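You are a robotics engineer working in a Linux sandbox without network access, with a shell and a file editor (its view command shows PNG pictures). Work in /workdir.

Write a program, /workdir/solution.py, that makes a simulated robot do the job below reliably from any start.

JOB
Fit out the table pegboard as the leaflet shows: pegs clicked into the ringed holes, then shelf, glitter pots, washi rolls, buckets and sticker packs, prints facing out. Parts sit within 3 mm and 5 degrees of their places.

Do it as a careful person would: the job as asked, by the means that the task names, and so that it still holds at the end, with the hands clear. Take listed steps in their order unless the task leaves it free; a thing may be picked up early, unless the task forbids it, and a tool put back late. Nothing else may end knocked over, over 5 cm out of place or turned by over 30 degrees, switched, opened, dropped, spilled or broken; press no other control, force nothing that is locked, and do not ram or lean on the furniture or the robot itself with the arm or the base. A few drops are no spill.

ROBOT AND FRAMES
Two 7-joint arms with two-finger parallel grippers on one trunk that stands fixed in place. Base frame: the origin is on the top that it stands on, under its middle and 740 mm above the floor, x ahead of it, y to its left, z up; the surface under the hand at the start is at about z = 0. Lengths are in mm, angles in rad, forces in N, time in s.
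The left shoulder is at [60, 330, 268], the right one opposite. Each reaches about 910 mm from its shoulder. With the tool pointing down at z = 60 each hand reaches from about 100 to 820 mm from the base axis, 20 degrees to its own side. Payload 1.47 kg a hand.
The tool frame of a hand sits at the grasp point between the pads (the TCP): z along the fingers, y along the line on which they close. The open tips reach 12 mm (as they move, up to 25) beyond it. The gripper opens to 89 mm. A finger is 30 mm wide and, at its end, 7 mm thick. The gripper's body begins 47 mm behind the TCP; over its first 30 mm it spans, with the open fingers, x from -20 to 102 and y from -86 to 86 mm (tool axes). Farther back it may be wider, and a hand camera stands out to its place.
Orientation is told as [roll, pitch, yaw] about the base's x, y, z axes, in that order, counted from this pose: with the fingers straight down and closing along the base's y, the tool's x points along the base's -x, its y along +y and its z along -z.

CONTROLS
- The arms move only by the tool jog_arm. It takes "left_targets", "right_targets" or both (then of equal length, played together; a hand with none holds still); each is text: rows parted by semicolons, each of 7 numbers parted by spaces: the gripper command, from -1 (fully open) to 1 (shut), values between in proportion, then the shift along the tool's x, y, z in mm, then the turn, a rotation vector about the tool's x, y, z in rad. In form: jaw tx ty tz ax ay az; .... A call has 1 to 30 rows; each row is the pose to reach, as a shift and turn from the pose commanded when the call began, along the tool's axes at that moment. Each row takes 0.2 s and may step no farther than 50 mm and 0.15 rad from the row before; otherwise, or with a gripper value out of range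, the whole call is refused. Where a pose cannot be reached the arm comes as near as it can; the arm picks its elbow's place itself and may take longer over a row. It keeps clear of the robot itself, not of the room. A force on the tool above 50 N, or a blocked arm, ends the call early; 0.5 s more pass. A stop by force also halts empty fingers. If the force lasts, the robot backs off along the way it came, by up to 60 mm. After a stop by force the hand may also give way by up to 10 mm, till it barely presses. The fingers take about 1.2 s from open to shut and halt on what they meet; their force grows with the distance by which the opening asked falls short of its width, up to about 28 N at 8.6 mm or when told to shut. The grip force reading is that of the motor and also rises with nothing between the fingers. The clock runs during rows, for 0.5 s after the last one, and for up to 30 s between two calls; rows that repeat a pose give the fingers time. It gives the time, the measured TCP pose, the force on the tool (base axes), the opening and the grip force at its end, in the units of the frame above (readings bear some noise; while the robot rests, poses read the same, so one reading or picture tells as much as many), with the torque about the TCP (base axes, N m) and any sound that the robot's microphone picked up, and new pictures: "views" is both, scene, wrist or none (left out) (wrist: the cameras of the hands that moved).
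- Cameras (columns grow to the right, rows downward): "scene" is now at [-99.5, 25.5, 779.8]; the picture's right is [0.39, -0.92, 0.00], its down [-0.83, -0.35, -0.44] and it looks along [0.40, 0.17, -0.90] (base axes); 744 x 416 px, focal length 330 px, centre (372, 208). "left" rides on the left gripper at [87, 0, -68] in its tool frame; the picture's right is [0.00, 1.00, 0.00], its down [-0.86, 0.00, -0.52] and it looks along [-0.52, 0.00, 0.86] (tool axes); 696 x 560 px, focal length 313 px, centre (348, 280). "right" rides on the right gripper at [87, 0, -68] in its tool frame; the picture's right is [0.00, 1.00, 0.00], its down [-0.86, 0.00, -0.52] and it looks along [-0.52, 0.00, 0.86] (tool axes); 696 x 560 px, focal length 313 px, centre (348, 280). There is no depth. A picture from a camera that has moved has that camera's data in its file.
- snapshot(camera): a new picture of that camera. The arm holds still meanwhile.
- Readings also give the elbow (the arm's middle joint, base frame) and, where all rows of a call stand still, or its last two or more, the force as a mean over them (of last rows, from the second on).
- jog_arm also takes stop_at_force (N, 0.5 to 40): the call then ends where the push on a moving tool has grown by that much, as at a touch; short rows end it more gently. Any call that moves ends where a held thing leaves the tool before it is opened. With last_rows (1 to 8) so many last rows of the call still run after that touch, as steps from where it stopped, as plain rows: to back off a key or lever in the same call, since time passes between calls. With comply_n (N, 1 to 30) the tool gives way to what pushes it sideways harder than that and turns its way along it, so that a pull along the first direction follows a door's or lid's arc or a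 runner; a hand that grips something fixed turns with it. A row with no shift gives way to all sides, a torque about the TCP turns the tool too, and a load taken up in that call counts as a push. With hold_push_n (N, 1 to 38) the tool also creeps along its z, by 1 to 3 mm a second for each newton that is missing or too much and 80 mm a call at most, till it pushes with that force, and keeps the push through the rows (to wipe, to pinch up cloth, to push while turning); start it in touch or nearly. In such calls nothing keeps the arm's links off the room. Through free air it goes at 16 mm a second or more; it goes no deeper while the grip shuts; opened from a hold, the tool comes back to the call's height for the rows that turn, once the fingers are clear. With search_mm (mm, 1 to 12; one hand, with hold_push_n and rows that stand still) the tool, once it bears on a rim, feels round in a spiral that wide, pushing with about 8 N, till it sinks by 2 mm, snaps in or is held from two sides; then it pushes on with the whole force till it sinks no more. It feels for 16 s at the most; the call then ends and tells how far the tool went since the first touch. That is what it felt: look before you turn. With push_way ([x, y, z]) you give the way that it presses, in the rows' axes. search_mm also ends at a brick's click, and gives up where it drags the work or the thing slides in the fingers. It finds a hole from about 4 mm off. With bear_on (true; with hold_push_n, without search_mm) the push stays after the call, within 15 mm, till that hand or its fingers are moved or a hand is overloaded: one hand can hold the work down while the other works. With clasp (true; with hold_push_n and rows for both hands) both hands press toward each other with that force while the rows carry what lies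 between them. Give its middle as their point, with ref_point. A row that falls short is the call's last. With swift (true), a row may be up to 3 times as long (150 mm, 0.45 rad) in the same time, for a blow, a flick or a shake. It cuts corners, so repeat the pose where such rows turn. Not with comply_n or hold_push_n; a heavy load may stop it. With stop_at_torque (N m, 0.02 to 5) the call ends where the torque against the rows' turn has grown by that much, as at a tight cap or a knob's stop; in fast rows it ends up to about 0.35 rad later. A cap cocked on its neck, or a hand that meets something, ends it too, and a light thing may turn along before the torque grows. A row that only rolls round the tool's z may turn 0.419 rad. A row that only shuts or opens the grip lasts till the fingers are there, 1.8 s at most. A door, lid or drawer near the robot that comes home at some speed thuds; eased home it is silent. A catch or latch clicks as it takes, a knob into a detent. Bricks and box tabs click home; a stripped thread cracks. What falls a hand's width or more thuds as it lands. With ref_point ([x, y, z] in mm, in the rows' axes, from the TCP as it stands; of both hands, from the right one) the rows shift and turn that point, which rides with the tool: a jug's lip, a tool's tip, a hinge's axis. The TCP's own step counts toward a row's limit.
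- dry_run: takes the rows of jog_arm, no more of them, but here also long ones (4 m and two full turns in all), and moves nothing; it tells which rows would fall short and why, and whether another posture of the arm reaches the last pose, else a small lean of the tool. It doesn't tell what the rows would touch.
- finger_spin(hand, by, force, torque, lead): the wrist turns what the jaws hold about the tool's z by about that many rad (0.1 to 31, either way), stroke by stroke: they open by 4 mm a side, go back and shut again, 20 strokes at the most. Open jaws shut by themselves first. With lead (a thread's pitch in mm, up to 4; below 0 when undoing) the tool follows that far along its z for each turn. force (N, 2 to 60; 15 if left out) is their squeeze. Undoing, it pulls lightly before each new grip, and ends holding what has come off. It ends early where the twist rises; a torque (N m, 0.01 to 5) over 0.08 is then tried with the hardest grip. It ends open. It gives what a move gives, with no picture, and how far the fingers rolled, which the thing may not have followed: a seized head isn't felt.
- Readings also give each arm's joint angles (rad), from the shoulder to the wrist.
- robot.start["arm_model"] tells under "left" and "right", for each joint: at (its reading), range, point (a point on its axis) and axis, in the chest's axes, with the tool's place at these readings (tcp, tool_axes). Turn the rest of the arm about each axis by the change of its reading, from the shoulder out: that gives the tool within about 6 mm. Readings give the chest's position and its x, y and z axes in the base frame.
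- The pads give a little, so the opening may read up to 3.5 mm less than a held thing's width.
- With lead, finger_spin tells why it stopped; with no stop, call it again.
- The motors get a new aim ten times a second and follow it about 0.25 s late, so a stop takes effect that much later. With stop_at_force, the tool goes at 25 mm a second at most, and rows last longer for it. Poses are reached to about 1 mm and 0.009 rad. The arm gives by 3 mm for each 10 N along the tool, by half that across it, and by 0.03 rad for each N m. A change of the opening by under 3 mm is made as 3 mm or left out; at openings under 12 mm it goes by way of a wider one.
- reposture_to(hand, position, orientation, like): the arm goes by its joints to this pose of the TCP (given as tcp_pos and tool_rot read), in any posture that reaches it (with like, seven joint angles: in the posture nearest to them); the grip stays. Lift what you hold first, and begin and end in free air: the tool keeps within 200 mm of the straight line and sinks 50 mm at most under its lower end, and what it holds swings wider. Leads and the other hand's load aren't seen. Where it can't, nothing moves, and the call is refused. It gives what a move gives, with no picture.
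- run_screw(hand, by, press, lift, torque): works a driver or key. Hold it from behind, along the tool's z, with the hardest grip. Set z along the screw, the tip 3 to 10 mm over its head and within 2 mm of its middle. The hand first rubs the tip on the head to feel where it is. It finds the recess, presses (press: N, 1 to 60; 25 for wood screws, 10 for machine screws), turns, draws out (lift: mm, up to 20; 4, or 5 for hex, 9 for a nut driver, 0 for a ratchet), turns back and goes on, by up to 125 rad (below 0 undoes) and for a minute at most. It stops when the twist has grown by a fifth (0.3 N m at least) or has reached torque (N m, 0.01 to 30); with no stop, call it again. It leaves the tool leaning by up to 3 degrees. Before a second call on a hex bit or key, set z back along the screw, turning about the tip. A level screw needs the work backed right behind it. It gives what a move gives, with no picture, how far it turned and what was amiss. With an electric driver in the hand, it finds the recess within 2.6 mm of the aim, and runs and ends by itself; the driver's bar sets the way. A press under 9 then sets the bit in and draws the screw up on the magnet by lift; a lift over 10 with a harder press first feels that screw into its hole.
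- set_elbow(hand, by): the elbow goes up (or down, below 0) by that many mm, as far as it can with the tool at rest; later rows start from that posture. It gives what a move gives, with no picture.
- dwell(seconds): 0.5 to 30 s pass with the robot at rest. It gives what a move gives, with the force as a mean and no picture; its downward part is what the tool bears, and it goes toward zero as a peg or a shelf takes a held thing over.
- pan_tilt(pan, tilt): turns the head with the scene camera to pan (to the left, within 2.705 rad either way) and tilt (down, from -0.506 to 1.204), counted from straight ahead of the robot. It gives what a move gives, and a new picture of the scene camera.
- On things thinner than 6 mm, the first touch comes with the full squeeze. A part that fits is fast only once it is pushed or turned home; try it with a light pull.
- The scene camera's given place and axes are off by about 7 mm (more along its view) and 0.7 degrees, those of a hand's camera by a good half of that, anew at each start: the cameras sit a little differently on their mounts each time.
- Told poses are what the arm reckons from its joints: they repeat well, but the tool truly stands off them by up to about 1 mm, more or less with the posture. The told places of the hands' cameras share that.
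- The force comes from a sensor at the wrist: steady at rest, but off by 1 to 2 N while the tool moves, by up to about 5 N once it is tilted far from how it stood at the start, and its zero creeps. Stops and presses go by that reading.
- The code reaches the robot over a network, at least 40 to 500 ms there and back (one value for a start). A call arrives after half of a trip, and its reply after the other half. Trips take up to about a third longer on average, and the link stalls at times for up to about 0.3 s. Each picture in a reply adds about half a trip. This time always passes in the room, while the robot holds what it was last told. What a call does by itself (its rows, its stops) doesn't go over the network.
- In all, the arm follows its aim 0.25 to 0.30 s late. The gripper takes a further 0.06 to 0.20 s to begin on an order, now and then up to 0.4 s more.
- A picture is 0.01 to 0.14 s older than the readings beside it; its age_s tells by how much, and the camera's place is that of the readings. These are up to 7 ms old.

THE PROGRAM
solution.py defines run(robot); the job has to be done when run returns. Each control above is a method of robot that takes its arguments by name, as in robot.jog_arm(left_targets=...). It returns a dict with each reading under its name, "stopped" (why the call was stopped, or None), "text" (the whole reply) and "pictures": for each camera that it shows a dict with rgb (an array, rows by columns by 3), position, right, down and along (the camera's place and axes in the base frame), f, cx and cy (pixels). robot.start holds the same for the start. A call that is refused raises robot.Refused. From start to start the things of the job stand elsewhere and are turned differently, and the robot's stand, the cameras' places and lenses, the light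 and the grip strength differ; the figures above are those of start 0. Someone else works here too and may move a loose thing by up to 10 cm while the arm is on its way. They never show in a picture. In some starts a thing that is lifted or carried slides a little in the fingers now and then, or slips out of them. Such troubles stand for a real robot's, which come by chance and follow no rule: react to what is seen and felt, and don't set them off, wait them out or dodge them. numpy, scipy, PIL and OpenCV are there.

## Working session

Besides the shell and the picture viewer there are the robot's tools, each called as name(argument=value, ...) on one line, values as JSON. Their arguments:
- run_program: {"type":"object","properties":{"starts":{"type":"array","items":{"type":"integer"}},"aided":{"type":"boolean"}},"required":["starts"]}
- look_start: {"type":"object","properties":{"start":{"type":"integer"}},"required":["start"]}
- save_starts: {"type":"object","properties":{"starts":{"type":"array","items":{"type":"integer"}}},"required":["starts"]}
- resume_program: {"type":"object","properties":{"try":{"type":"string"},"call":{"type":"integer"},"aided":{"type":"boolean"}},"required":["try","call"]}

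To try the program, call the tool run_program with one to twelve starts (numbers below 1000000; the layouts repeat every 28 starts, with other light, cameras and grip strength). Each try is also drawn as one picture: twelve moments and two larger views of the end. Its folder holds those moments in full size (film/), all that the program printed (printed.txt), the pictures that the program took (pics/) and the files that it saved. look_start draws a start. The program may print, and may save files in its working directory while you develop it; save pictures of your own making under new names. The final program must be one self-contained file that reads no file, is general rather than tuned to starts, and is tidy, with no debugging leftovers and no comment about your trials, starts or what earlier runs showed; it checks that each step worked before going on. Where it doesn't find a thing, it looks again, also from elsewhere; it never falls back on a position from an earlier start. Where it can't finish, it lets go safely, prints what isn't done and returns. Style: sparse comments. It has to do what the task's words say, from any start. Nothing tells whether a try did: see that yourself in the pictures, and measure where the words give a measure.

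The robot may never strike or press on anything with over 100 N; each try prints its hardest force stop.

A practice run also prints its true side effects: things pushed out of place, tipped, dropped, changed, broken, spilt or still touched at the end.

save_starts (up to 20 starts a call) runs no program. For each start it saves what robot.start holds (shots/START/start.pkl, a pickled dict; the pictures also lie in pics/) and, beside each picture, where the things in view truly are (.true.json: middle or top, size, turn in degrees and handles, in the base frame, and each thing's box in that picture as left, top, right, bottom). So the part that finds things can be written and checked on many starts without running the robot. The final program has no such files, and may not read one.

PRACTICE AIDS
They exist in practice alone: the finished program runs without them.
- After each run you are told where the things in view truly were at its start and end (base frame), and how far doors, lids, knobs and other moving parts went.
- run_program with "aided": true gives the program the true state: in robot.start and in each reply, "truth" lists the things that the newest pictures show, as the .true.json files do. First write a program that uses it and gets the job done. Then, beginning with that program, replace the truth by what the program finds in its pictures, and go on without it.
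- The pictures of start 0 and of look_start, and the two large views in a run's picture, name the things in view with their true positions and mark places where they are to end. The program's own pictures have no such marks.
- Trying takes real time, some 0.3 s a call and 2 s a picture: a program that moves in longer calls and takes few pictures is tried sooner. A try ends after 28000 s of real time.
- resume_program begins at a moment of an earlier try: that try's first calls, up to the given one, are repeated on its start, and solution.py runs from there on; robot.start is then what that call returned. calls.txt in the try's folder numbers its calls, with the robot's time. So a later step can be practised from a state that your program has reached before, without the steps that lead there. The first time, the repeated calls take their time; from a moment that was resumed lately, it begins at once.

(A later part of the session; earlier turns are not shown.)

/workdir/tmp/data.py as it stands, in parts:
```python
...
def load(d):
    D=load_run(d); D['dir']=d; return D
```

View /workdir/runs/037_start283/film.png

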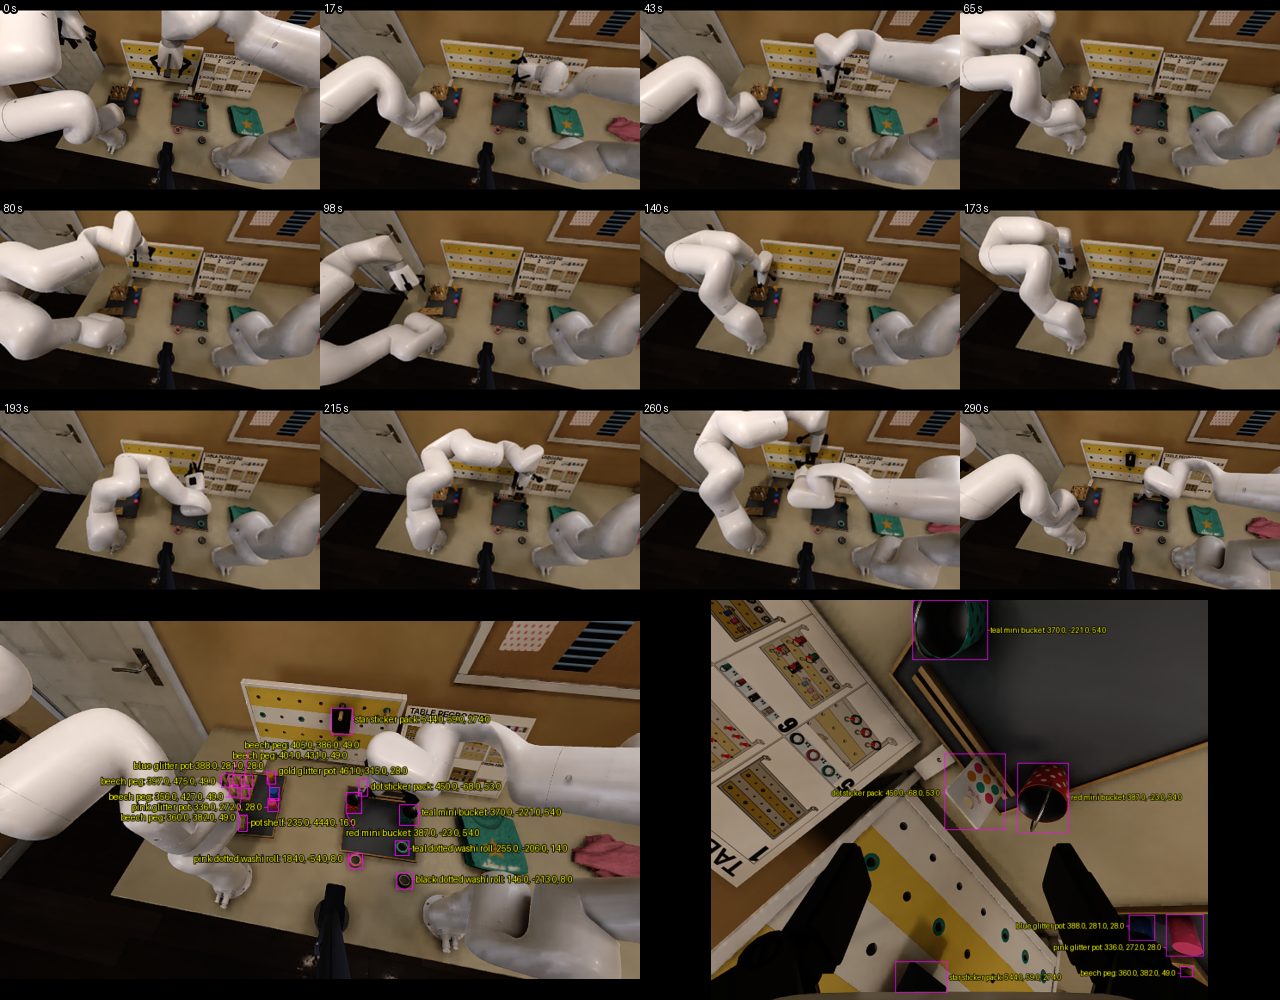

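```bash
cd /workdir && ls runs/037_start283/film runs/037_start283/pics | tail -40; grep -n "PACK" parts/45_kinds.py parts/40_shapes.py | head -20; grep '^>>>' runs/037_start283/log.txt 2>/dev/null | tail -20; ls runs/037_start283
```

```text
019_right.json
019_right.png
023_right.json
023_right.png
026_right.json
026_right.png
037_left.json
037_left.png
042_left.json
042_left.png
046_left.json
046_left.png
051_left.json
051_left.png
056_left.json
056_left.png
061_left.json
061_left.png
071_left.json
071_left.png
083_left.json
083_left.png
094_left.json
094_left.png
107_left.json
107_left.png
110_left.json
110_left.png
121_left.json
121_left.png
128_right.json
128_right.png
137_left.json
137_left.png
140_right.json
140_right.png
146_right.json
146_right.png
149_right.json
149_right.png
parts/45_kinds.py:153:PACK = Kind(
>>>   find dot pack v4r,5r,9l,10l True L0.74 [447.9 -68.3  57.5  -4.9   5.3 -89.3] was None est-true [-2.1 -0.3  4.5] yaw -89 tilt 7
>>> survey 99.1 [574.58 130.81 100.21] []
>>> pick peg 8 t99 #44 left cost 2.5 g0
>>>   confirm v11l True L0.67 moved [0.  1.1 0.3] -
>>>  place t147 #53 cost 1.3
>>>   slid v12l False L0.63 arm [ 0.7 -0.5  0.7] -
>>>   seat 1 [ 0.6 -1.  -1.1] [-1.5 -0.2 -0.1]
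>>> pick peg 9 t165 #61 left cost 2.6 g0
>>>   confirm v13l True L0.65 moved [-0.3 -0.3  0.3] -
>>>  place t186 #71 cost 1.3
>>>   slid v14l False L0.66 arm [ 0.8 -0.3  0.6] -
>>>   seat 1 [-0.1 -2.1 -1. ] [-1.   0.1 -0.2]
>>> pick star pack t205 #80 left cost 2.8 g1
>>>   confirm v15l,16l True L0.65 moved [0.5 0.5 2.5] est-true [1.1 0.3 8.5] yaw -89 tilt 0
>>>  place t228 #95 cost 1.8
>>>   measure v17l,18r L0.45 slide [ 1.5  0.2  7.5 -0.3  0.4  0.3] arm [0.3 0.3 0.7] w 4.1 est-true [0.1 0.7 0.3] yaw 90 tilt 13
>>>   check star pack v19l,20r True L0.42 done True off [-0.4 -0.9 -0.4 -1.2 -0.8  0.7] est-true [0.7 1.  0.5] yaw 91 tilt 2
>>>   SEEK dot pack #116 fallen False near [447.92 -68.32  57.45]
>>> Traceback (most recent call last):
>>> END 289.9 cpu 58 rss 339 board [574.7 130.9 100.3] ['peg 1', 'peg 2', 'peg 3', 'peg 4', 'peg 5', 'peg 6', 'peg 7', 'shelf', 'gold pot', 'pink pot', 'blue pot', 'black roll', 'pink roll', 'teal roll', 'teal bucket', 'red bucket', 'dot pack']
calls.txt
film
film.png
log.txt
pics
printed.txt
shots.pkl
solution.py
```

```bash
cd /workdir && python - <<'E'
from PIL import Image
ims=[Image.open(f'runs/037_start283/pics/{n}.png').convert('RGB') for n in ('137_left','140_right','146_right','149_right')]
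W=Image.new('RGB',(696*2,560*2))
for i,m in enumerate(ims): W.paste(m,(i%2*696,i//2*560))
W.save('tmp/m0.png')
E
```

```text
(no output)
```

View /workdir/tmp/m0.png

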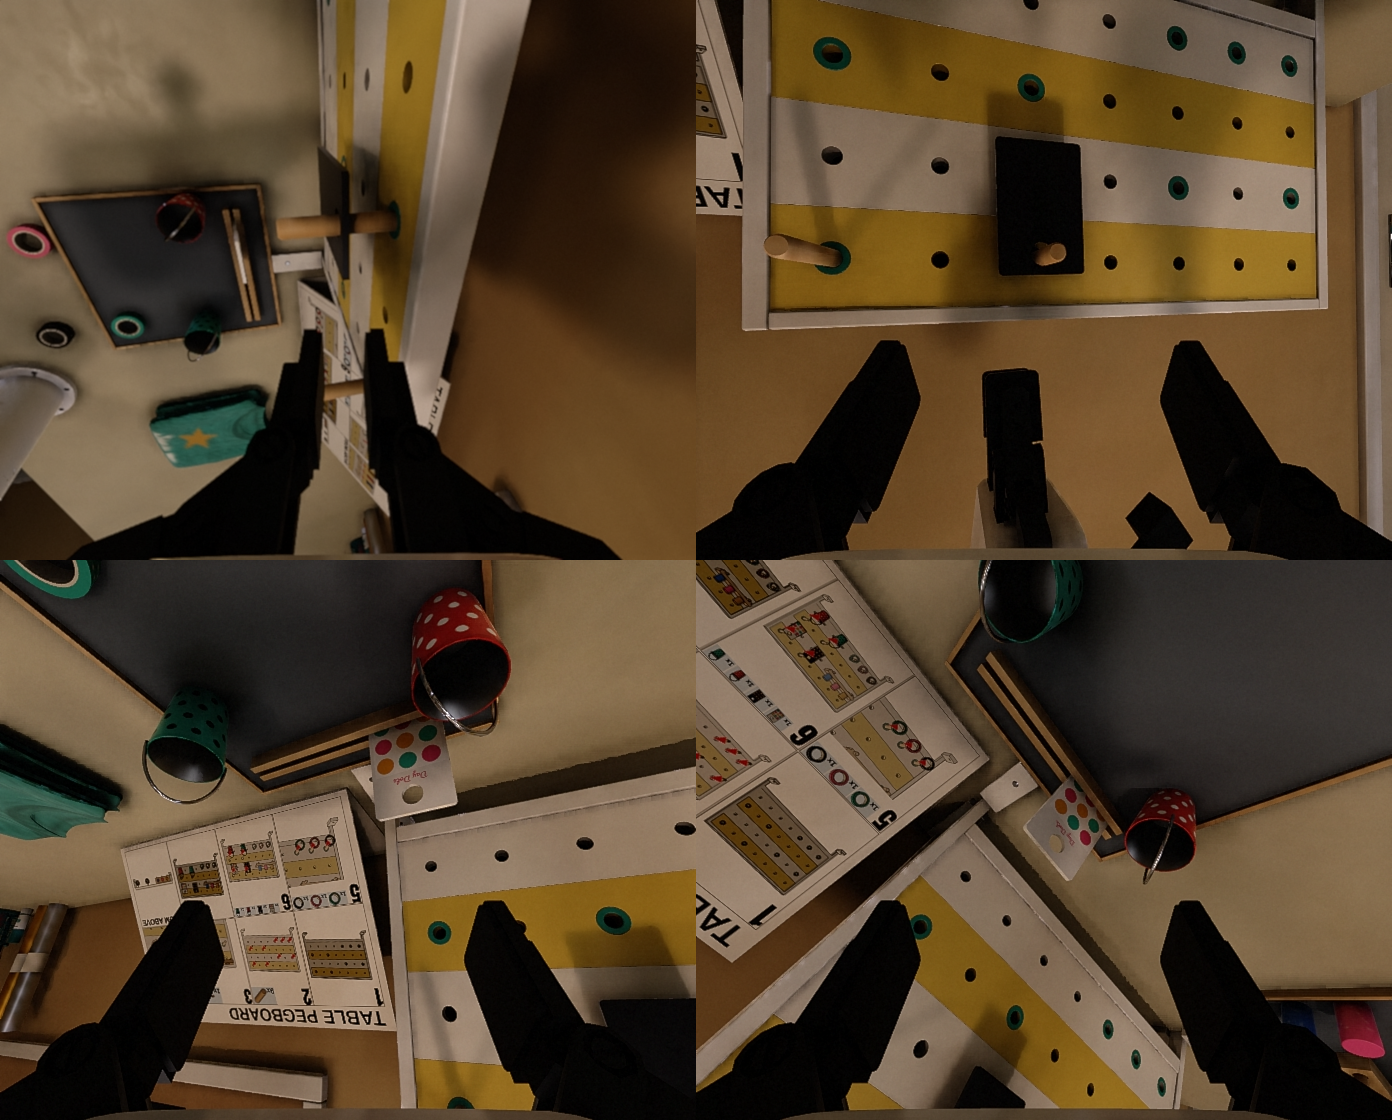

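```bash
cd /workdir && grep '^>>>' runs/037_start283/log.txt | grep -i "pack" | head; sed -n 140,185p parts/45_kinds.py; grep -n "PACK\|vivid\|print" parts/*.py | grep -v "^parts/45" | cut -c1-220
```

```text
>>>   find star pack v4r,5r,9l,10l True L0.65 [ 446.6 -178.1   60.    -4.6   -3.    90.1] was None est-true [ 0.6 -0.1  6. ] yaw -89 tilt 0
>>>   find dot pack v4r,5r,9l,10l True L0.74 [447.9 -68.3  57.5  -4.9   5.3 -89.3] was None est-true [-2.1 -0.3  4.5] yaw -89 tilt 7
>>> pick star pack t205 #80 left cost 2.8 g1
>>>   check star pack v19l,20r True L0.42 done True off [-0.4 -0.9 -0.4 -1.2 -0.8  0.7] est-true [0.7 1.  0.5] yaw 91 tilt 2
>>>   SEEK dot pack #116 fallen False near [447.92 -68.32  57.45]
>>> END 289.9 cpu 58 rss 339 board [574.7 130.9 100.3] ['peg 1', 'peg 2', 'peg 3', 'peg 4', 'peg 5', 'peg 6', 'peg 7', 'shelf', 'gold pot', 'pink pot', 'blue pot', 'black roll', 'pink roll', 'teal roll', 'teal bucket', 'red bucket', 'dot pack']
    grasps=[g for a in (0, *both(15, 30, 45, 67), 90) for t in both(*((45, 56, 68) if abs(a) < 50 else (68,)))
            for g in grasps([-(6 + 15 / np.sin(abs(t) * DEG)) * Z], [t], 11, 49.5, 70, abs(a) / 40 + abs(abs(t) - 56) / 40, [90 + a])],
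    pinches=[g for a in range(0, 180, 20) for z, width in ((-8, 50), (-30, 46.5))
             for g in pinches([z * Z], (10,), width, 64, 0, (0, 180), turn(Z * a * DEG) @ ON_SIDE, (0, 25, 45, 60))]
    + [g for a in both(0, 18, 36) for s in (1, -1)
       for g in pinches([-19 * Z], (-11 - a * a / 260,), 58, 70, 1, axes=turn(Z * a * DEG) @ turn(X * s * np.pi / 2), tilts=(0,))]
    + pinches([0 * Z], (8,), 51, 64, tilts=(0, 22)),
    twins=spins(2), rests=resting(48), spacing=4, sure=0.55,
    stands=resting(48, yaws=6, period=180) + [T for a in (90, 40, 140) for T in resting(23.7, turn(Y * 86 * DEG) @ turn(Z * a * DEG), 6)],
    falls=[turn(Y * a * DEG) @ turn(Z * b * DEG) for a in (0, 45, 85, 85) for b in range(0, 180, 30)],
    entry=[(-50, 0, 14), (0, 0, 12)], lift=60)
HANDLE = Shape([np.zeros((0, 12))], {}, tubes=[handle(41)])

PACK = Kind(
    [cuboid((62, 4, 95), spacing=6)] + [moved(shift((0, s * 2, 33)) @ turn(-X * s * np.pi / 2), rim(0 * Z, 8.5, 12, wall=False)) for s in (1, -1)],
    {"own": np.vstack([points_on(both(16, 27), [2 * s], (42, 34, 26), s * Y) for s in (1, -1)]
                      + [points_on(both(28.5), [2 * s], (10, -10), s * Y) for s in (1, -1)]),
     "vivid": points_on((0, *both(18.6)), [-2], (2.6, -16), -Y), "own back": points_on((0, *both(18.6)), [2], (2.6, -16, -34.6), Y)},
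    [box(np.eye(4), (62, 4, 95))],
    grasps=[g for tilts, bite, cost in (([0], 7, 0), (both(12), 5, 0.3), (both(22), 3, 0.8))
            for g in grasps([(x, 0, 39.5) for x in both(27)], tilts, bite, 4, 16, cost)],
    pinches=[g for s in (1, -1) for g in pinches([z * Z for z in both(0, 20, 38)], (4.4, 1.3), 62, 72, 0, both(90), turn(X * s * np.pi / 2))]
    + [g for p, axes in (((20, 0, 0), ON_SIDE), ((-20, 0, 0), inv(ON_SIDE)), ((0, 0, -36), OVER))
       for g in grasps([p], both(0, 25), 6, 4, 16, MAKESHIFT, axes=axes)],
    twins=spins(1), rests=[], sure=0.55, stands=[T for s in (1, -1) for T in resting(2, turn(X * s * np.pi / 2), 4)],
    falls=[turn(X * a * DEG) for a in both(90, 90, 90, 40)],
    lean=shift((0, -0.7, 41.5)) @ turn(X * 12.5 * DEG) @ shift(-41.5 * Z), entry=[(-58, 0, 2.5), (0, 0, 2.5)], lift=45)

SHELF = Kind(
    [cuboid((190, 54, 15), (0, 0, 4))] + [rim((x, 0, 11.5), 16, 20, wall=False) for x in (-60, 0, 60)]
    + [edge((x, -27, -11.5), (x, 27, -11.5), -Z, -Z, 6) for x in both(81, 88)],
    {"own": np.vstack([points_on(both(30, 86), (-19, 0, 19), [11.5], Z), points_on((-60, 0, 60), both(22), [11.5], Z),
                       points_on(both(0, 30, 60), (-19, 0, 19), [-3.5], -Z)] + [points_on(both(20, 55, 85), [27 * s], [4], s * Y) for s in (1, -1)]),
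     "other": np.vstack([points_on(xs, ys, [4], s * Z) for xs, ys in ((both(0, 70), both(44)), (both(112), both(12))) for s in (1, -1)])},
    [box(shift(4 * Z), (190, 54, 15))] + [box(shift((x, 0, -7.5)), (10, 54, 8)) for x in both(83)],
    grasps=grasps([(x, 0, 4) for x in both(42)], [0, *both(18, 34)], 4.5, 54, 70)
    + grasps([(x, 0, 4) for x in both(42)], [0, *both(12)], 3, 54, 70, 2, axes=OVER)
    + [g._replace(cost=abs(t) / 50 + abs(x) / 60) for x in (0, *both(30)) for t in (0, *both(18, 36, 52))
       for g in grasps([(x, 16, 4)], [t], 11, 15, 34, axes=turn(-X * np.pi / 2))]
    + grasps([(x, 16, 4) for x in both(30)], both(0, 12), 3, 15, 30, 3, axes=turn(-X * np.pi / 2)),
    pinches=[g for axes in (UPRIGHT, OVER) for g in pinches([(x, 0, 4) for x in both(0, 30, 60, 85)], (5, -2), 54, 65, 0, [0], axes, (0, 22, 42))],
    twins=spins(2), rests=resting(11.5, yaws=18, period=180), spacing=10, sure=0.67,
    stands=resting(11.5, yaws=6, period=180) + resting(11.5, OVER, 4, 180) + resting(27, turn(X * np.pi / 2), 4, 180),
    falls=[UPRIGHT, UPRIGHT, OVER, turn(X * np.pi / 2)],
    lean=shift(0.5 * Y), entry=[(-60, 0, 18), (0, 0, 12)], lift=60)

parts/50_sight.py:8:    "black": (0, 360, 0.0, 1.1, 0.0, 0.22), "red": (3, 13, 0.5, 1.1, 0.09, 9), "vivid": (0, 360, 0.5, 1.1, 0.2, 9),
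parts/70_stock.py:30:    packs = [Thing(f"{name} pack", PACK, colour, on(n, 3, 29.7, -35.5, across), [pegs[n, 3]])
parts/70_stock.py:115:        if kind is PACK and self.rack_tray.pose is not None:
parts/70_stock.py:130:        return FALLEN if thing.fallen else LEANING if thing.kind in (SHELF, PACK) else RESTING
parts/70_stock.py:151:        return thing in self.trays or thing.kind is PACK and thing.fallen or (clearance(placed(pose, thing.kind.load * (1, 1, 1, 0.4))[:, None], solids) < 0).mean() < 0.25
parts/70_stock.py:154:        things = [*self.trays, self.shelf, *self.of(ROLL), *self.of(BUCKET), *self.of(POT), *self.of(PACK)]
parts/70_stock.py:190:        if part.kind is not PACK or part.last_seen is None or self.rack_tray.pose is None:
parts/75_hunt.py:93:        if kind is PACK:
parts/75_hunt.py:94:            *_, second, best = sorted([0, *(outline_score(PACK, pose[None], [view], hiders)[0] for view in views)])
parts/75_hunt.py:95:            points = apply(pose, PACK.edges[:, :3])
parts/75_hunt.py:165:            bar = 0.74 - 0.05 * look if part.kind is PACK else 0
parts/80_plan.py:9:PASSED_ON = (PEG, SHELF, PACK)
parts/80_plan.py:141:        givers = [way for way in self.ways(part.kind.grasps + part.kind.pinches * (part.kind is PACK)) if OTHER[way[1]] in takers]
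parts/90_job.py:19:    leans = part.kind is PACK and up[2] > 0.95 and up[0] > 0
parts/90_job.py:143:        tool, swing = inv(error) @ self.rig.tool(hand), 1 if part.misses or part.kind in (PEG, SHELF, PACK) else 0.25
parts/90_job.py:453:        for kind, patient in itertools.product((PEG, SHELF, POT, ROLL, BUCKET, PACK), (True, False, False)):
parts/90_job.py:483:        print(f"Stopped: {trouble}.")
parts/90_job.py:486:            print(f"Not done: {part.name} ({part.trouble}).")
```

```bash
cd /workdir && cat parts/50_sight.py; sed -n 1,112p parts/70_stock.py; sed -n 215,330p parts/70_stock.py
```

```text
# ---------------------------------------------------------------- seeing

# hue and its tolerance in degrees, saturation range, brightness range (white is 1)
COLOURS = {
    "white": (0, 360, 0.0, 0.25, 0.5, 9), "dark": (0, 360, 0.0, 1.1, 0.0, 0.5), "yellow": (48, 14, 0.5, 1.1, 0.4, 9),
    "teal": (165, 30, 0.3, 1.1, 0.07, 9), "wood": (32, 8, 0.28, 0.82, 0.16, 9), "core": (0, 360, 0.0, 0.38, 0.4, 9),
    "gold": (37, 11, 0.76, 1.1, 0.14, 9), "pink": (340, 16, 0.3, 1.1, 0.14, 9), "blue": (220, 18, 0.5, 1.1, 0.1, 9),
    "black": (0, 360, 0.0, 1.1, 0.0, 0.22), "red": (3, 13, 0.5, 1.1, 0.09, 9), "vivid": (0, 360, 0.5, 1.1, 0.2, 9),
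    "shaded": (30, 10, 0.25, 0.4, 0.3, 0.6),
}
CELL = 4


def within(value, low, high, soft):
    return np.clip(np.minimum(value - low, high - value) / soft + 1, 0, 1)


def sample(image, uv):
    flat = (uv.reshape(-1, 2) - 0.5).astype(np.float32)
    flat = np.vstack([flat, np.zeros((-len(flat) % 1024 + 1024, 2), np.float32)]).reshape(-1, 1024, 2)
    values = cv2.remap(image, flat, None, cv2.INTER_LINEAR, borderMode=cv2.BORDER_REPLICATE)
    return values.reshape((-1,) + image.shape[2:])[:uv.size // 2].reshape(uv.shape[:-1] + image.shape[2:])


class View:
    """One picture with the pose of its camera, and what of it the robot hides."""

    def __init__(self, picture, camera, mount, white, body):
        self.camera, self.trust = camera, 0.33
        self.told = frame(picture["position"], picture["along"], np.array(picture["right"], float))
        self.pose = self.told @ mount
        self.f, self.centre = picture["f"], np.array([picture["cx"], picture["cy"]], float)
        self.rgb = np.asarray(picture["rgb"])[..., :3]
        self.size = np.array(self.rgb.shape[1::-1])
        smooth = cv2.GaussianBlur(self.rgb.astype(np.float32), (0, 0), 0.7)
        self.slopes = [cv2.Sobel(smooth, cv2.CV_32F, i, 1 - i, ksize=3, scale=0.125) for i in (1, 0)]
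        self.level = cv2.GaussianBlur(smooth.max(2), (0, 0), 2.0) + 30
        self.grain = self.grain_of(0.8, 0.03)
        self.balance(white)
        self.body_depth = self.depth_of(placed(inv(self.pose), body))
        if camera in HANDS:
            self.body_depth[int(0.89 * len(self.body_depth)):] = 0

    def grain_of(self, blur, faint):
        """The direction of the edges, as a doubled angle, times how clear they are."""
        gx, gy = (g / self.level[..., None] for g in self.slopes)
        xx, xy, yy = (cv2.GaussianBlur((a * b).sum(2), (0, 0), blur) for a, b in ((gx, gx), (gx, gy), (gy, gy)))
        return np.dstack([xx - yy, 2 * xy]) / (xx + yy + faint ** 2)[..., None]

    def softened(self):
        view = copy.copy(self)
        view.grain = self.grain_of(2.6, 0.025)
        return view

    def sketch(self):
        """A light copy that serves to match wooden things only."""
        view = copy.copy(self)
        view.tints = {"wood": self.tint("wood")}
        del view.rgb, view.slopes, view.level, view.hsv
        return view

    def wary(self, colour, solids=()):
        """A copy in which a colour counts for less where the solids show, and for next to nothing where it is out of sight."""
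        view, depth = copy.copy(self), cast(self.pose[:3, 3], self.rays(2) @ self.pose[:3, :3].T, solids, 0.5)
        view.tints = {**self.tints, colour: self.tint(colour) * (1 - 0.5 * cv2.resize(np.float32(depth < 1e3), tuple(self.size)))}
        view.trust = 0.03
        return view

    def rays(self, cell):
        u, v = np.meshgrid(*(np.arange(0, n, cell) + cell / 2 for n in self.size))
        return unit(np.dstack([(u - self.centre[0]) / self.f, (v - self.centre[1]) / self.f, np.ones_like(u)]))

    def balance(self, white=None):
        smooth = cv2.GaussianBlur(self.rgb.astype(np.float32), (0, 0), 0.8)
        if white is None:
            least = smooth.min(2)
            white = np.median(smooth[(least > np.percentile(least, 75)) & (least <= np.percentile(least, 92))], 0)
        self.hsv = cv2.cvtColor(smooth / np.float32(white), cv2.COLOR_RGB2HSV)
        contrast = self.level / cv2.blur(self.level, (41, 41))
        self.tints = {"dim": within(contrast, 0, 0.9, 0.12), "light": within(contrast, 1.05, 9, 0.12)}

    def depth_of(self, balls):
        rays = self.rays(CELL).astype(np.float32)
        balls = balls[(balls[:, 2] > -balls[:, 3] / 2) & (norm(balls[:, :3], axis=1) > balls[:, 3] + 22)].astype(np.float32)
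        along = rays @ balls[:, :3].T
        hit = ((balls[:, :3] ** 2).sum(1) - along ** 2 < (balls[:, 3] + 1.5) ** 2) & (along > 0)
        return np.where(hit, along - 25, 1e4).min(2, initial=1e4)

    def tint(self, name):
        if name not in self.tints:
            hue, spread, pale, deep, dim, bright = COLOURS[name]
            h, s, v = np.moveaxis(self.hsv, 2, 0)
            self.tints[name] = (within(wrap(h - hue, 360), -spread, spread, 8) * within(s, pale, deep, 0.1)
                                * within(np.sqrt(v), np.sqrt(dim), np.sqrt(bright), 0.1)).astype(np.float32)
        return self.tints[name]

    def pixels(self, points):
        return self.centre + self.f * points[..., :2] / np.maximum(points[..., 2:], 1)

    def shows(self, points, uv):
        """Whether points (camera frame) are in the picture and not behind the robot."""
        cell = (np.clip(uv, 0, self.size - 1) / CELL).astype(int)
        inside = (uv > 4).all(-1) & (uv < self.size - 4).all(-1) & (points[..., 2] > 20)
        return inside & (norm(points, axis=-1) < self.body_depth[cell[..., 1], cell[..., 0]])

    def sees(self, points):
        points = apply(inv(self.pose), points)
        return self.shows(points, self.pixels(points))

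    def covered(self, points, solids):
        """Whether solids lie between points (base frame) and the camera."""
        to_eye = self.pose[:3, 3] - points
        return cast(points + 6 * unit(to_eye), unit(to_eye), solids) < norm(to_eye, axis=-1) - 31

    def trace(self, shape, T):
        """The outline of a shape at poses T (camera frame): its points, pixels, normals and what is in sight."""
        local, tangents, facing = shape.outline(-np.einsum("nji,nj->ni", T[:, :3, :3], T[:, :3, 3]))
        points = apply(T, local)
        uv = self.pixels(points)
        way = unit(self.pixels(points + tangents @ np.swapaxes(T[:, :3, :3], 1, 2)) - uv)
        return local, points, uv, way[..., ::-1] * (1, -1), facing & self.shows(points, uv)

    def outline_match(self, shape, poses, solids=()):
        _, points, uv, normal, seen = self.trace(shape, inv(self.pose) @ poses)
        if solids:
            seen &= ~self.covered(apply(self.pose, points), solids)
        grain = sample(self.grain, uv)
        match = grain[..., 0] * (normal[..., 0] ** 2 - normal[..., 1] ** 2) + 2 * grain[..., 1] * normal.prod(-1)
        return np.array([(np.maximum(match, 0) ** 2 * seen).mean(1), seen.mean(1)])

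    def colour_match(self, shape, colour, poses, solids=()):
        """For each of the shape's colours, how much of it is right and how much is in sight."""
        T, sums = inv(self.pose) @ poses, []
        for label, rows in shape.patches.items():
            name, points = label.split()[0], apply(T, rows[:, :3])
            uv = self.pixels(points)
            seen = self.shows(points, uv) & (np.einsum("nij,pj,npi->np", T[:, :3, :3], rows[:, 3:], unit(points), optimize=True) < -0.25)
            if solids:
                seen &= ~self.covered(apply(self.pose, points), solids)
            match = sample(self.tint(colour if name in ("own", "other") else name), uv)
            if name == "own" and colour == "white":
                steep = poses[:, 2, :3] @ rows[:, 3:].T < 0.3
                match = np.maximum(match, 0.6 * steep * sample(self.tint("shaded"), uv))
            sums.append([((1 - match if name == "other" else match) * seen).mean(1), seen.mean(1)])
        return np.array(sums)

    def edge_offsets(self, uv, normal, reach):
        """How far along each normal the likeliest edge lies (pixels), and how clear it is."""
        steps = np.linspace(-1, 1, 21)
        way = normal[..., ::-1] * (1, -1)
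        at = uv[:, None, None] + (normal * reach[:, None])[:, None, None] * steps[:, None, None] + way[:, None, None] * [[-1.3], [0], [1.3]]
        slope = sum(sample(g, at).mean(2) * normal[:, i, None, None] for i, g in enumerate(self.slopes))
        slope = norm(slope, axis=2)
        strength = slope / sample(self.level, uv)[:, None]
        strength = strength / (strength + 0.03)
        peaks = (slope[:, 1:-1] >= slope[:, :-2]) & (slope[:, 1:-1] > slope[:, 2:])
        merit = peaks * strength[:, 1:-1] ** 2 * np.exp(-steps[1:-1] ** 2)
        n, k = np.arange(len(uv)), merit.argmax(1) + 1
        before, top, after = slope[n, k - 1], slope[n, k], slope[n, k + 1]
        fraction = np.clip(0.5 * (before - after) / (before - 2 * top + after - 1e-9), -0.5, 0.5)
        return (steps[k] + fraction * 0.1) * reach, strength[n, k] ** 2 * peaks.any(1)


def nudge(x):
    return shift(x[:3]) @ turn(x[3:])


def adjust(sights, sigma, reaches, solids=(), start=0.0):
    """Values x, spread by sigma about zero, that lay outlines on edges. A sight is (view, shape, x -> pose in the camera)."""
    sigma = np.array(sigma, float)
    x, hidden = start / sigma, {}
    for reach in reaches:
        rows = []
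        for n, (view, shape, place) in enumerate(sights):
            T = place(x * sigma)
            local, points, uv, normal, seen = (v[0] for v in view.trace(shape, T[None]))
            if n not in hidden:
                hidden[n] = view.covered(apply(view.pose, points), solids)
            local, points, uv, normal = (v[seen & ~hidden[n]] for v in (local, points, uv, normal))
            if len(uv) < 4:
                continue
            span = np.maximum(reach * view.f / points[:, 2], 2.0)
            offset, clear = view.edge_offsets(uv, normal, span)
            slopes = [((view.pixels(apply(place((x + d) * sigma), local)) - uv) * normal).sum(1) * 100 for d in np.eye(len(x)) / 100]
            rows.append(np.column_stack([offset, clear * min(1, 120 / len(uv)), span, *slopes]))
        if not rows:
            break
        rows = np.vstack(rows)
        offset, clear, span, J = *rows[:, :3].T, rows[:, 3:]
        step = 0 * x
        for scale in (0.6, 0.4, 0.3, 0.25):
            weight = clear / (1 + ((offset - J @ step) / (scale * span)) ** 2) ** 2
            step = np.linalg.solve(J.T * weight @ J + np.eye(len(x)), J.T * weight @ offset - x)
        x = x + step
    return x * sigma


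def fit(shape, pose, views, sigma, axes=np.eye(4), reaches=(5, 3, 1.5, 0.8, 0.8), solids=(), start=None):
    """The pose near the given one that suits the views best; sigma is its spread along and about the given axes."""
    pivot = shift(pose[:3, 3] - axes[:3, 3]) @ axes

    def changed(x):
        return pivot @ nudge(x) @ inv(pivot) @ pose

    sights = [(view, shape, lambda x, view=view: inv(view.pose) @ changed(x)) for view in views]
    first = np.eye(4) if start is None else inv(pivot) @ start @ inv(pose) @ pivot
    return changed(adjust(sights, sigma, reaches, solids, np.r_[first[:3, 3], rotvec_of(first)]))


def colour_scores(shape, colour, poses, views, solids=()):
    right, seen = np.swapaxes(sum(view.colour_match(shape, colour, poses, solids) for view in views), 0, 1)
    unseen = np.array([[0.7 if isinstance(shape, Kind) and label != "own" else views[0].trust] for label in shape.patches])
    return (right + 0.03 * unseen) / (seen + 0.03)


def outline_score(shape, poses, views, solids=()):
    right, seen = sum(view.outline_match(shape, poses, solids) for view in views)
    return right / (seen + 0.04)


def likeness(shape, colour, poses, views, outline=True, solids=()):
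    """How well a thing at each pose explains the views, by its colours and its outline: 0 to 1."""
    scores = []
    for some in np.array_split(poses, len(poses) // 4000 + 1):
        score = colour_scores(shape, colour, some, views, solids).prod(0) ** (1 / len(shape.patches))
        scores.append(np.sqrt(score * outline_score(shape, some, views, solids)) if outline else score)
    return np.concatenate(scores)


def swivelled(shape, pose, views, solids, span=30):
    """The pose, for a bucket with its turn read from the handle."""
    if shape is not BUCKET:
        return pose
    poses = pose @ np.array([turn(Z * a * DEG) for a in range(-span, span + 1)])
    pose = poses[outline_score(HANDLE, poses, views, solids).argmax()]
    return fit(BUCKET, pose, views, (1, 1, 1, 0.01, 0.01, 0.04), pose, (1.2, 0.8, 0.8), solids)


def lid_evidence(view, pose, solids):
    """Above zero where a pot's lid seems to be at its z end: a seam runs round under the lid, and the base is speckled."""
    eye, shades = view.pose[:3, 3], np.log(view.rgb + np.float32(40)).mean(2)
    pose = fit(POT, pose, [view], (1, 1, 1, 0.01, 0.01, 0.01), reaches=(2, 1.2, 0.8, 0.8), solids=solids)
    pose = frame(pose[:3, 3], pose[:3, 2], eye - pose[:3, 3])

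    def patches(grid, normal, blur):
        for sign, T in ((1, pose), (-1, pose @ OVER)):
            points = apply(T, grid)
            if unit(eye - points.mean((0, 1))) @ T[:3, :3] @ normal > 0.35 and (view.sees(points) & ~view.covered(points, solids)).mean() > 0.8:
                yield sign, cv2.GaussianBlur(sample(shades, view.pixels(apply(inv(view.pose), points))), (0, 0), blur)

    seams = [sign * np.log(abs(np.diff(patch, 2, 0))[2:-2].mean(1).max() + 1e-4) for sign, patch in patches(POT_SEAM, X, 0.7)]
    evidence = sum(seams) * (len(seams) == 2)
    for sign, patch in patches(POT_END, Z, 1.4):
        bright, usual, dark = np.percentile(cv2.Laplacian(patch, cv2.CV_32F)[1:-1, 1:-1], (1.5, 50, 98.5))
        evidence -= sign * np.clip(2 * np.log((usual - bright + 1e-4) / (dark - usual + 1e-4)) - 0.6, -1, 1)
    return evidence


def jitter(poses, sigma, copies, random, axes=np.eye(4)):
    poses = np.repeat(poses, copies, 0)
    noise = random.normal(0, 1, (len(poses), 6)) * sigma
    noise[::copies] = 0
    poses[:, :3, 3] += noise[:, :3] @ axes[:3, :3].T
    poses[:, :3, :3] = Rotation.from_rotvec(noise[:, 3:] @ axes[:3, :3].T).as_matrix() @ poses[:, :3, :3]
    return poses


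def locate(shape, colour, seeds, views, sigma, solids=(), count=1):
    """The likeliest poses near any of the seeds, as (likeness, pose), best first."""
    random, sigma = np.random.default_rng(0), np.array(sigma, float)
    poses = seeds[np.argsort(-likeness(shape, colour, seeds, views, False))[:900]]
    for keep, scale in ((150, 0.6), (60, 0.3), (200, 0)):
        poses = poses[np.argsort(-likeness(shape, colour, poses, views))[:keep]]
        if scale:
            poses = jitter(poses, sigma * scale, 6, random)
    found = []
    while len(poses) and len(found) < count:
        pose = fit(shape, poses[0], views, sigma, reaches=(3, 2, 1.2, 0.8, 0.8), solids=solids)
        found.append((likeness(shape, colour, pose[None], views, True, solids)[0], pose))
        apart = norm(apply(poses, shape.edges[::7, :3]).mean(1) - apply(poses[0], shape.edges[::7, :3]).mean(0), axis=1)
        poses = poses[apart > 8]
    return sorted(found, key=lambda f: -f[0])


def relocate(shape, colour, pose, views, sigma, axes=np.eye(4), solids=(), count=900):
    """(likeness, pose) of a thing that is thought to be at pose, give or take sigma."""
    seeds = jitter(pose[None], np.array(sigma), count, np.random.default_rng(0), axes)
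    starts = seeds[np.argsort(-likeness(shape, colour, seeds, views))[:4]]
    poses = np.array([fit(shape, pose, views, sigma, axes, reaches, solids, start)
                      for start, reaches in [(pose, (4, 2.5, 1.5, 0.8, 0.8))] + [(T, (2, 1.2, 0.8, 0.8)) for T in starts]])
    scores = [likeness(shape, colour, T[None], views, True, solids)[0] for T in poses]
    return max(scores), swivelled(shape, poses[np.argmax(scores)], views, solids)


def retrace(kind, colour, pose, views, spreads, axes, solids):
    """The pose of a thing that may have moved by any of the spreads; the farther, the better the views must bear it out."""
    random, poses = np.random.default_rng(0), []
    for sigma in spreads:
        seeds = jitter(pose[None], sigma, 1200, random, axes)
        for start in (pose, *seeds[np.argsort(-likeness(kind, colour, seeds, views))[:3]]):
            poses.append(kind.aligned(fit(kind, pose, views, sigma, axes, (2, 1.2, 0.8, 0.8), solids, start), pose))

    def merit(T):
        colours = 0.3 + 0.7 * colour_scores(kind, colour, T[None], views, solids).mean()
        distance, angle = gap(T, pose)
        return np.sqrt(colours * outline_score(kind, T[None], views, solids)[0]) - (0.015 if len(views) > 1 else 0.045) * np.log1p((distance ** 2 + (angle / DEG) ** 2) / 2.25)

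    best = max(poses, key=merit)
    return swivelled(kind, best, views, solids, 12) if merit(best) > 0.38 else pose


def spread_over(xs, ys, zs, yaws, rest=np.eye(4)):
    grid = np.array(list(itertools.product(xs, ys, zs)), float).reshape(-1, 3)
    poses = np.tile(np.array([turn(Z * yaw) @ rest for yaw in yaws]), (len(grid), 1, 1))
    poses[:, :3, 3] += np.repeat(grid, len(yaws), 0)
    return poses






# ---------------------------------------------------------------- what lies where

class Thing:
    """Something on the table. A part has a place: its pose on the board, or on the shelf for a pot."""

    def __init__(self, name, kind, colour=None, place=None, needs=()):
        self.name, self.kind, self.colour, self.place, self.needs = name, kind, colour, place, needs
        self.pose = self.last_seen = self.socket = None
        self.fallen = self.hung = self.done = False
        self.misses = self.mends = self.searches = self.shifts = self.troubles = 0
        self.doubted = []
        self.trouble = "what it rests on is not in place"


def leaflet():
    """The parts, step by step."""
    def on(column, row, out, up, pose):
        return shift(hole(column, row) + (-out, 0, up)) @ pose

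    across = turn(-Z * np.pi / 2)
    pegs = {ring: Thing(f"peg {n + 1}", PEG, "wood", on(*ring, PEG_OUT - 42.5, 0, OUT_OF_BOARD)) for n, ring in enumerate(RINGED)}
    shelf = Thing("shelf", SHELF, "wood", on(1, 2, 32, 9.5, across), [pegs[0, 2], pegs[2, 2]])
    pots = [Thing(f"{colour} pot", POT, colour, shift((x, 0, 24.5)), [shelf]) for colour, x in (("gold", -60), ("pink", 0), ("blue", 60))]
    rolls = [Thing(f"{colour} roll", ROLL, colour, on(n, 0, 32.5, -8.8, OUT_OF_BOARD), [pegs[n, 0]])
             for n, colour in enumerate(("black", "pink", "teal"))]
    buckets = [Thing(f"{colour} bucket", BUCKET, colour, on(n, 1, 44.3, -39, across), [pegs[n, 1]]) for colour, n in (("teal", 4), ("red", 6))]
    packs = [Thing(f"{name} pack", PACK, colour, on(n, 3, 29.7, -35.5, across), [pegs[n, 3]])
             for name, colour, n in (("star", "black", 4), ("dot", "white", 6))]
    return [*pegs.values(), shelf, *pots, *rolls, *buckets, *packs]


PEG_OUT, BLOCK_SURE, IN_SIGHT = 66.6, 0.5, 0.45
RESTING = np.array([4, 4, 0.3, 0.006, 0.006, 0.1])
LEANING = np.array([4, 4, 2.5, 0.04, 0.04, 0.1])
FALLEN = np.array([4, 4, 3, 0.08, 0.08, 0.1])


class Stock:
    """Finds the things on the table and keeps the model of the room up to date."""

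    def __init__(self, rig, eyes):
        self.rig, self.eyes = rig, eyes
        self.trays = self.peg_tray, self.rack_tray = Thing("peg tray", PEG_TRAY, "wood"), Thing("rack tray", RACK_TRAY, "wood")
        self.parts, self.first_views = leaflet(), []
        self.shelf = self.of(SHELF)[0]
        for peg, socket in zip(self.of(PEG), SOCKETS):
            peg.socket = socket

    def of(self, kind):
        return [part for part in self.parts if part.kind is kind]

    def in_block(self):
        return [part for part in self.parts if part.socket is not None]

    def hemmed_in(self, part):
        """Whether a part has fallen among the pegs that stand in the block."""
        return part.fallen and part.pose is not None and any(peg.pose is not None and gap(peg.pose, part.pose)[0] < 70 for peg in self.in_block())

    def pressable(self, part):
        """Whether a peg stands straight in its hole, and has not just been pressed twice in vain."""
        return part.kind is PEG and part.mends % 3 < 2 and gap(part.pose, self.goal(part))[1] < 5 * DEG

    def goal(self, part):
        if part.kind is POT:
            return (self.shelf.pose if self.shelf.hung else self.goal(self.shelf)) @ part.place
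        return self.eyes.board @ part.place

    def note(self, thing, pose):
        """Records where a thing is; None for one that is in the hand or lost."""
        thing.pose = pose
        thing.last_seen = thing.last_seen if pose is None else pose[:3, 3]
        self.rig.solids[thing.name] = [] if pose is None else thing.kind.at(pose)
        self.rig.solids["floors"] = [TABLE] + [box(t.pose, (*TRAY_INSIDE * 2, TRAY_FLOOR * 2)) for t in self.trays if t.pose is not None]
        if thing is self.peg_tray:
            for peg in self.in_block():
                self.note(peg, None if pose is None else pose @ peg.socket)

    def doubt(self, part):
        """What was taken for a fallen or troublesome part may be something else, and a socket may be empty."""
        if part.fallen or part.troubles > 2:
            part.doubted.append(part.pose[:3, 3])
            part.socket = None
            self.note(part, None)

    def floor(self, points):
        height = np.zeros(len(points))
        for tray in self.trays:
            if tray.pose is not None:
                height[(abs(apply(inv(tray.pose), points)[:, :2]) < TRAY_INSIDE).all(1)] = TRAY_FLOOR
        if self.peg_tray.pose is not None:
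            height[(abs(apply(inv(self.peg_tray.pose @ BLOCK), points)[:, :2]) < 60).all(1)] = BLOCK_TOP
        return height

    def hiders(self, *things):
        """What may stand between a camera and the things; only one that has fallen gets behind a tray's parts or the board."""
        low = () if any(thing.fallen for thing in things) else ("board", "feet", *(tray.name for tray in self.trays))
        return self.rig.room(("floors", "surroundings", "unknown", *low, *(thing.name for thing in things)))

    def spots(self, spacing, around=None, radius=None):
        """A grid over the top in front of the board, off the robot and the fixed things."""
        points = np.array(list(itertools.product(np.arange(-630, 0, spacing), np.arange(-640, 570, spacing), [-LOWEST_ROW])))
        points = apply(self.eyes.board, points)
        keep = points[:, 0] > -60
        if around is not None:
            keep &= norm(points[:, :2] - around[:2], axis=1) < radius
        fixed = TRUNK[:1] + list(COLUMN.values()) + self.rig.solids["surroundings"]
        return points[keep & (clearance(columns(points + 20 * Z, 0)[:, None], fixed) > 0)]

    def seeds(self, thing, around=None, radius=None):
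            thing.fallen = thing.socket is None

    def review(self, views, closely=False):
        """Looks afresh for the loose things that the views should show well, but do not; closely, it fits the others anew."""
        for thing in (*self.trays, *self.parts):
            if thing.pose is None or thing.hung or thing.socket is not None:
                continue
            kind, hiders, points, before = thing.kind, self.hiders(thing), apply(thing.pose, thing.kind.edges[::2, :3]), thing.pose
            shares = [(view.sees(points) & ~view.covered(points, hiders)).mean() * (norm((view.pose - before)[:3, 3]) < 380) for view in views]
            good = [view for view, share in zip(views, shares) if share > (0.4 if closely else 0.8)]
            was = likeness(kind, thing.colour, before[None], good, True, hiders)[0] if good else 1
            if good and (closely or was < 0.4):
                likely, pose = relocate(kind, thing.colour, before, good, self.spread(thing), solids=hiders, count=400)
                if likely > max(was + 0.04, kind.sure + 0.05):
                    self.note(thing, pose)
                elif likely < 0.4 and max(shares) > 0.8 and not self.find(thing, views, before[:3, 3], 170, 0.1 * (kind is not POT)) and thing not in self.trays:
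                    self.note(thing, None)
                    fallen, thing.fallen = thing.fallen, True
                    lead = max(Hunt(self, thing, views).leads(), default=NO_LEAD)
                    thing.fallen, pose = (True, lead.pose) if lead.merit > kind.sure + 0.12 else (fallen, before)
                    self.note(thing, pose)

    def confirm_block(self, views):
        sockets = [inv(BLOCK) @ peg.socket for peg in self.in_block()]
        whole = Shape([rectangle(120, 120, BLOCK_TOP, 14)] + [moved(T, PEG.edges[:14]) for T in sockets],
                      {"wood": np.vstack([moved(T, PEG.patches["own"][6:]) for T in sockets])},
                      tubes=[np.c_[apply(T, PEG.tubes[3:, :3]), PEG.tubes[3:, 3:]] for T in sockets])
        likely, pose = relocate(whole, None, self.peg_tray.pose @ BLOCK, views, (2.5, 2.5, 0.4, 0.004, 0.004, 0.02),
                                solids=self.hiders(*self.in_block()))
        if likely > BLOCK_SURE:
            self.note(self.peg_tray, pose @ inv(BLOCK))
        return likely > BLOCK_SURE

    def levelled(self, part, likely, pose, views):
        """The pose of a fallen part, set flat on the floor where the views allow it."""
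        kind, hiders, pose = part.kind, self.hiders(part), part.kind.squared(pose)
        rest = max((T for stand in kind.stands for T in stand @ kind.twins), key=lambda T: T[2, :3] @ pose[2, :3])
        flat = turn(np.cross(pose[:3, :3] @ rest[2, :3], Z)) @ pose
        flat[:3, 3] = *pose[:2, 3], self.floor(pose[None, :3, 3])[0] + rest[2, 3]
        if rest[2, :3] @ pose[2, :3] < np.cos(6 * DEG) or abs(flat - pose)[2, 3] > 3:
            return pose
        flat = fit(kind, flat, views, RESTING * (0.5, 0.5, 0.3, 0.2, 0.2, 0.4), reaches=(2, 1.2, 0.8, 0.8), solids=hiders)
        return flat if likeness(kind, part.colour, flat[None], views, True, hiders)[0] > likely - 0.04 else pose

    def confirm(self, part, views):
        """Fits a loose part afresh in close views; False where it is not there."""
        if part.socket is not None:
            return self.confirm_block(views)
        likely, pose = relocate(part.kind, part.colour, part.pose, views, self.spread(part) * 0.6, solids=self.hiders(part))
        there = likely > min(part.kind.sure - 0.1, 0.5)
        if there:
            self.note(part, self.levelled(part, likely, pose, views) if part.fallen else pose)
        return there

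    def orient(self, pot):
        """Looks closely at a fallen pot, from side after side, till it is clear which end is the lid."""
        axis, views = pot.pose[:3, 2], []
        for side in (0, 180, 90, 270, 0):
            azimuths = np.arctan2(axis[1], axis[0]) / DEG + side + np.arange(-60, 61, 20)
            looks = (self.eyes.look_from(pot.pose[:3, 3], (42, 55, 70), distance, azimuths, unlike=views) for distance in (140, 200))
            views += itertools.islice(filter(None, looks), 1)
            if len(views) > 1 and not self.confirm(pot, views):
                return
            evidence = 0.3 * pot.pose[2, 2] + sum(lid_evidence(view, pot.pose, self.hiders(pot)) for view in views)
            if abs(evidence) > 2:
                break
        if evidence < 0:
            self.note(pot, pot.pose @ OVER)
```

```bash
cd /workdir && ls shots | tr '\n' ' ' && python - <<'E'
import json,glob,os
rows=[]
for d in sorted(glob.glob('shots/*'),key=lambda s:int(os.path.basename(s))):
    seen={}
    for f in glob.glob(d+'/pics/*.true.json'):
        j=json.load(open(f)); j=j if isinstance(j,list) else j.get('things',j)
        for t in j:
            if 'sticker' in t['name']: seen[t['name'][:4]]=t
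    print(os.path.basename(d),{k:(t.get('yaw'),t.get('tilt'),[round(v) for v in t['centre']]) for k,t in seen.items()})
E
```

```text
0 1 10 11 12 13 14 15 16 17 18 19 2 20 21 22 23 24 25 26 27 3 4 5 6 7 8 9 0 {'star': (-90.0, 7, [445, -195, 53]), 'dot ': (-90.0, 7, [445, -85, 53])}
1 {'star': (-90.0, 7, [445, -195, 53]), 'dot ': (-90.0, 7, [445, -85, 53])}
2 {'star': (-90.0, 7, [445, -395, 53]), 'dot ': (-90.0, 7, [445, -285, 53])}
3 {'star': (-89.0, 0, [446, -179, 54]), 'dot ': (-89.0, 7, [450, -68, 53])}
4 {'star': (-90.0, 7, [445, -495, 53]), 'dot ': (-90.0, 7, [445, -385, 53])}
5 {'star': (-90.0, 7, [445, -195, 53]), 'dot ': (-90.0, 7, [445, -85, 53])}
6 {'star': (-88.0, 7, [451, -398, 53]), 'dot ': (-88.0, 7, [448, -288, 53])}
7 {'star': (-90.0, 7, [395, -445, 53]), 'dot ': (-90.0, 7, [395, -335, 53])}
8 {'star': (-90.0, 7, [445, -95, 53]), 'dot ': (-90.0, 7, [445, 15, 53])}
9 {'star': (-90.0, 7, [445, 5, 53]), 'dot ': (-90.0, 7, [445, 115, 53])}
10 {'star': (-90.0, 7, [445, -95, 53]), 'dot ': (-90.0, 7, [445, 15, 53])}
11 {'star': (-90.0, 7, [445, -95, 53]), 'dot ': (-90.0, 7, [445, 15, 53])}
12 {'star': (-90.0, 7, [445, -195, 53]), 'dot ': (-90.0, 7, [445, -85, 53])}
13 {'star': (-90.0, 7, [445, -95, 53]), 'dot ': (-90.0, 0, [439, 15, 54])}
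14 {'star': (-90.0, 7, [445, -245, 53]), 'dot ': (-90.0, 7, [445, -135, 53])}
15 {'star': (-90.0, 7, [445, -95, 53]), 'dot ': (-90.0, 7, [445, 15, 53])}
16 {'star': (-89.0, 7, [452, -183, 53]), 'dot ': (-89.0, 7, [450, -73, 53])}
17 {'star': (-90.0, 7, [445, 5, 53]), 'dot ': (-90.0, 7, [445, 115, 53])}
18 {'star': (-90.0, 7, [395, -445, 53]), 'dot ': (-90.0, 7, [395, -335, 53])}
19 {'star': (-90.0, 7, [401, 75, 53]), 'dot ': (-90.0, 7, [401, 185, 53])}
20 {'star': (-107.0, 7, [395, -489, 53]), 'dot ': (-107.0, 7, [427, -383, 53])}
21 {'star': (-90.0, 7, [445, -295, 53]), 'dot ': (-90.0, 7, [445, -185, 53])}
22 {'star': (-90.0, 7, [396, 61, 53]), 'dot ': (-90.0, 7, [396, 171, 53])}
23 {'star': (-91.0, 7, [449, 16, 53]), 'dot ': (-91.0, 7, [451, 126, 53])}
24 {'star': (-90.0, 7, [395, 55, 53]), 'dot ': (-90.0, 7, [395, 165, 53])}
25 {'star': (-90.0, 7, [395, -195, 53]), 'dot ': (-90.0, 7, [395, -85, 53])}
26 {'star': (-90.0, 7, [451, -293, 53]), 'dot ': (-90.0, 7, [450, -183, 53])}
27 {'star': (-90.0, 7, [445, -395, 53]), 'dot ': (-90.0, 7, [445, -285, 53])}
```

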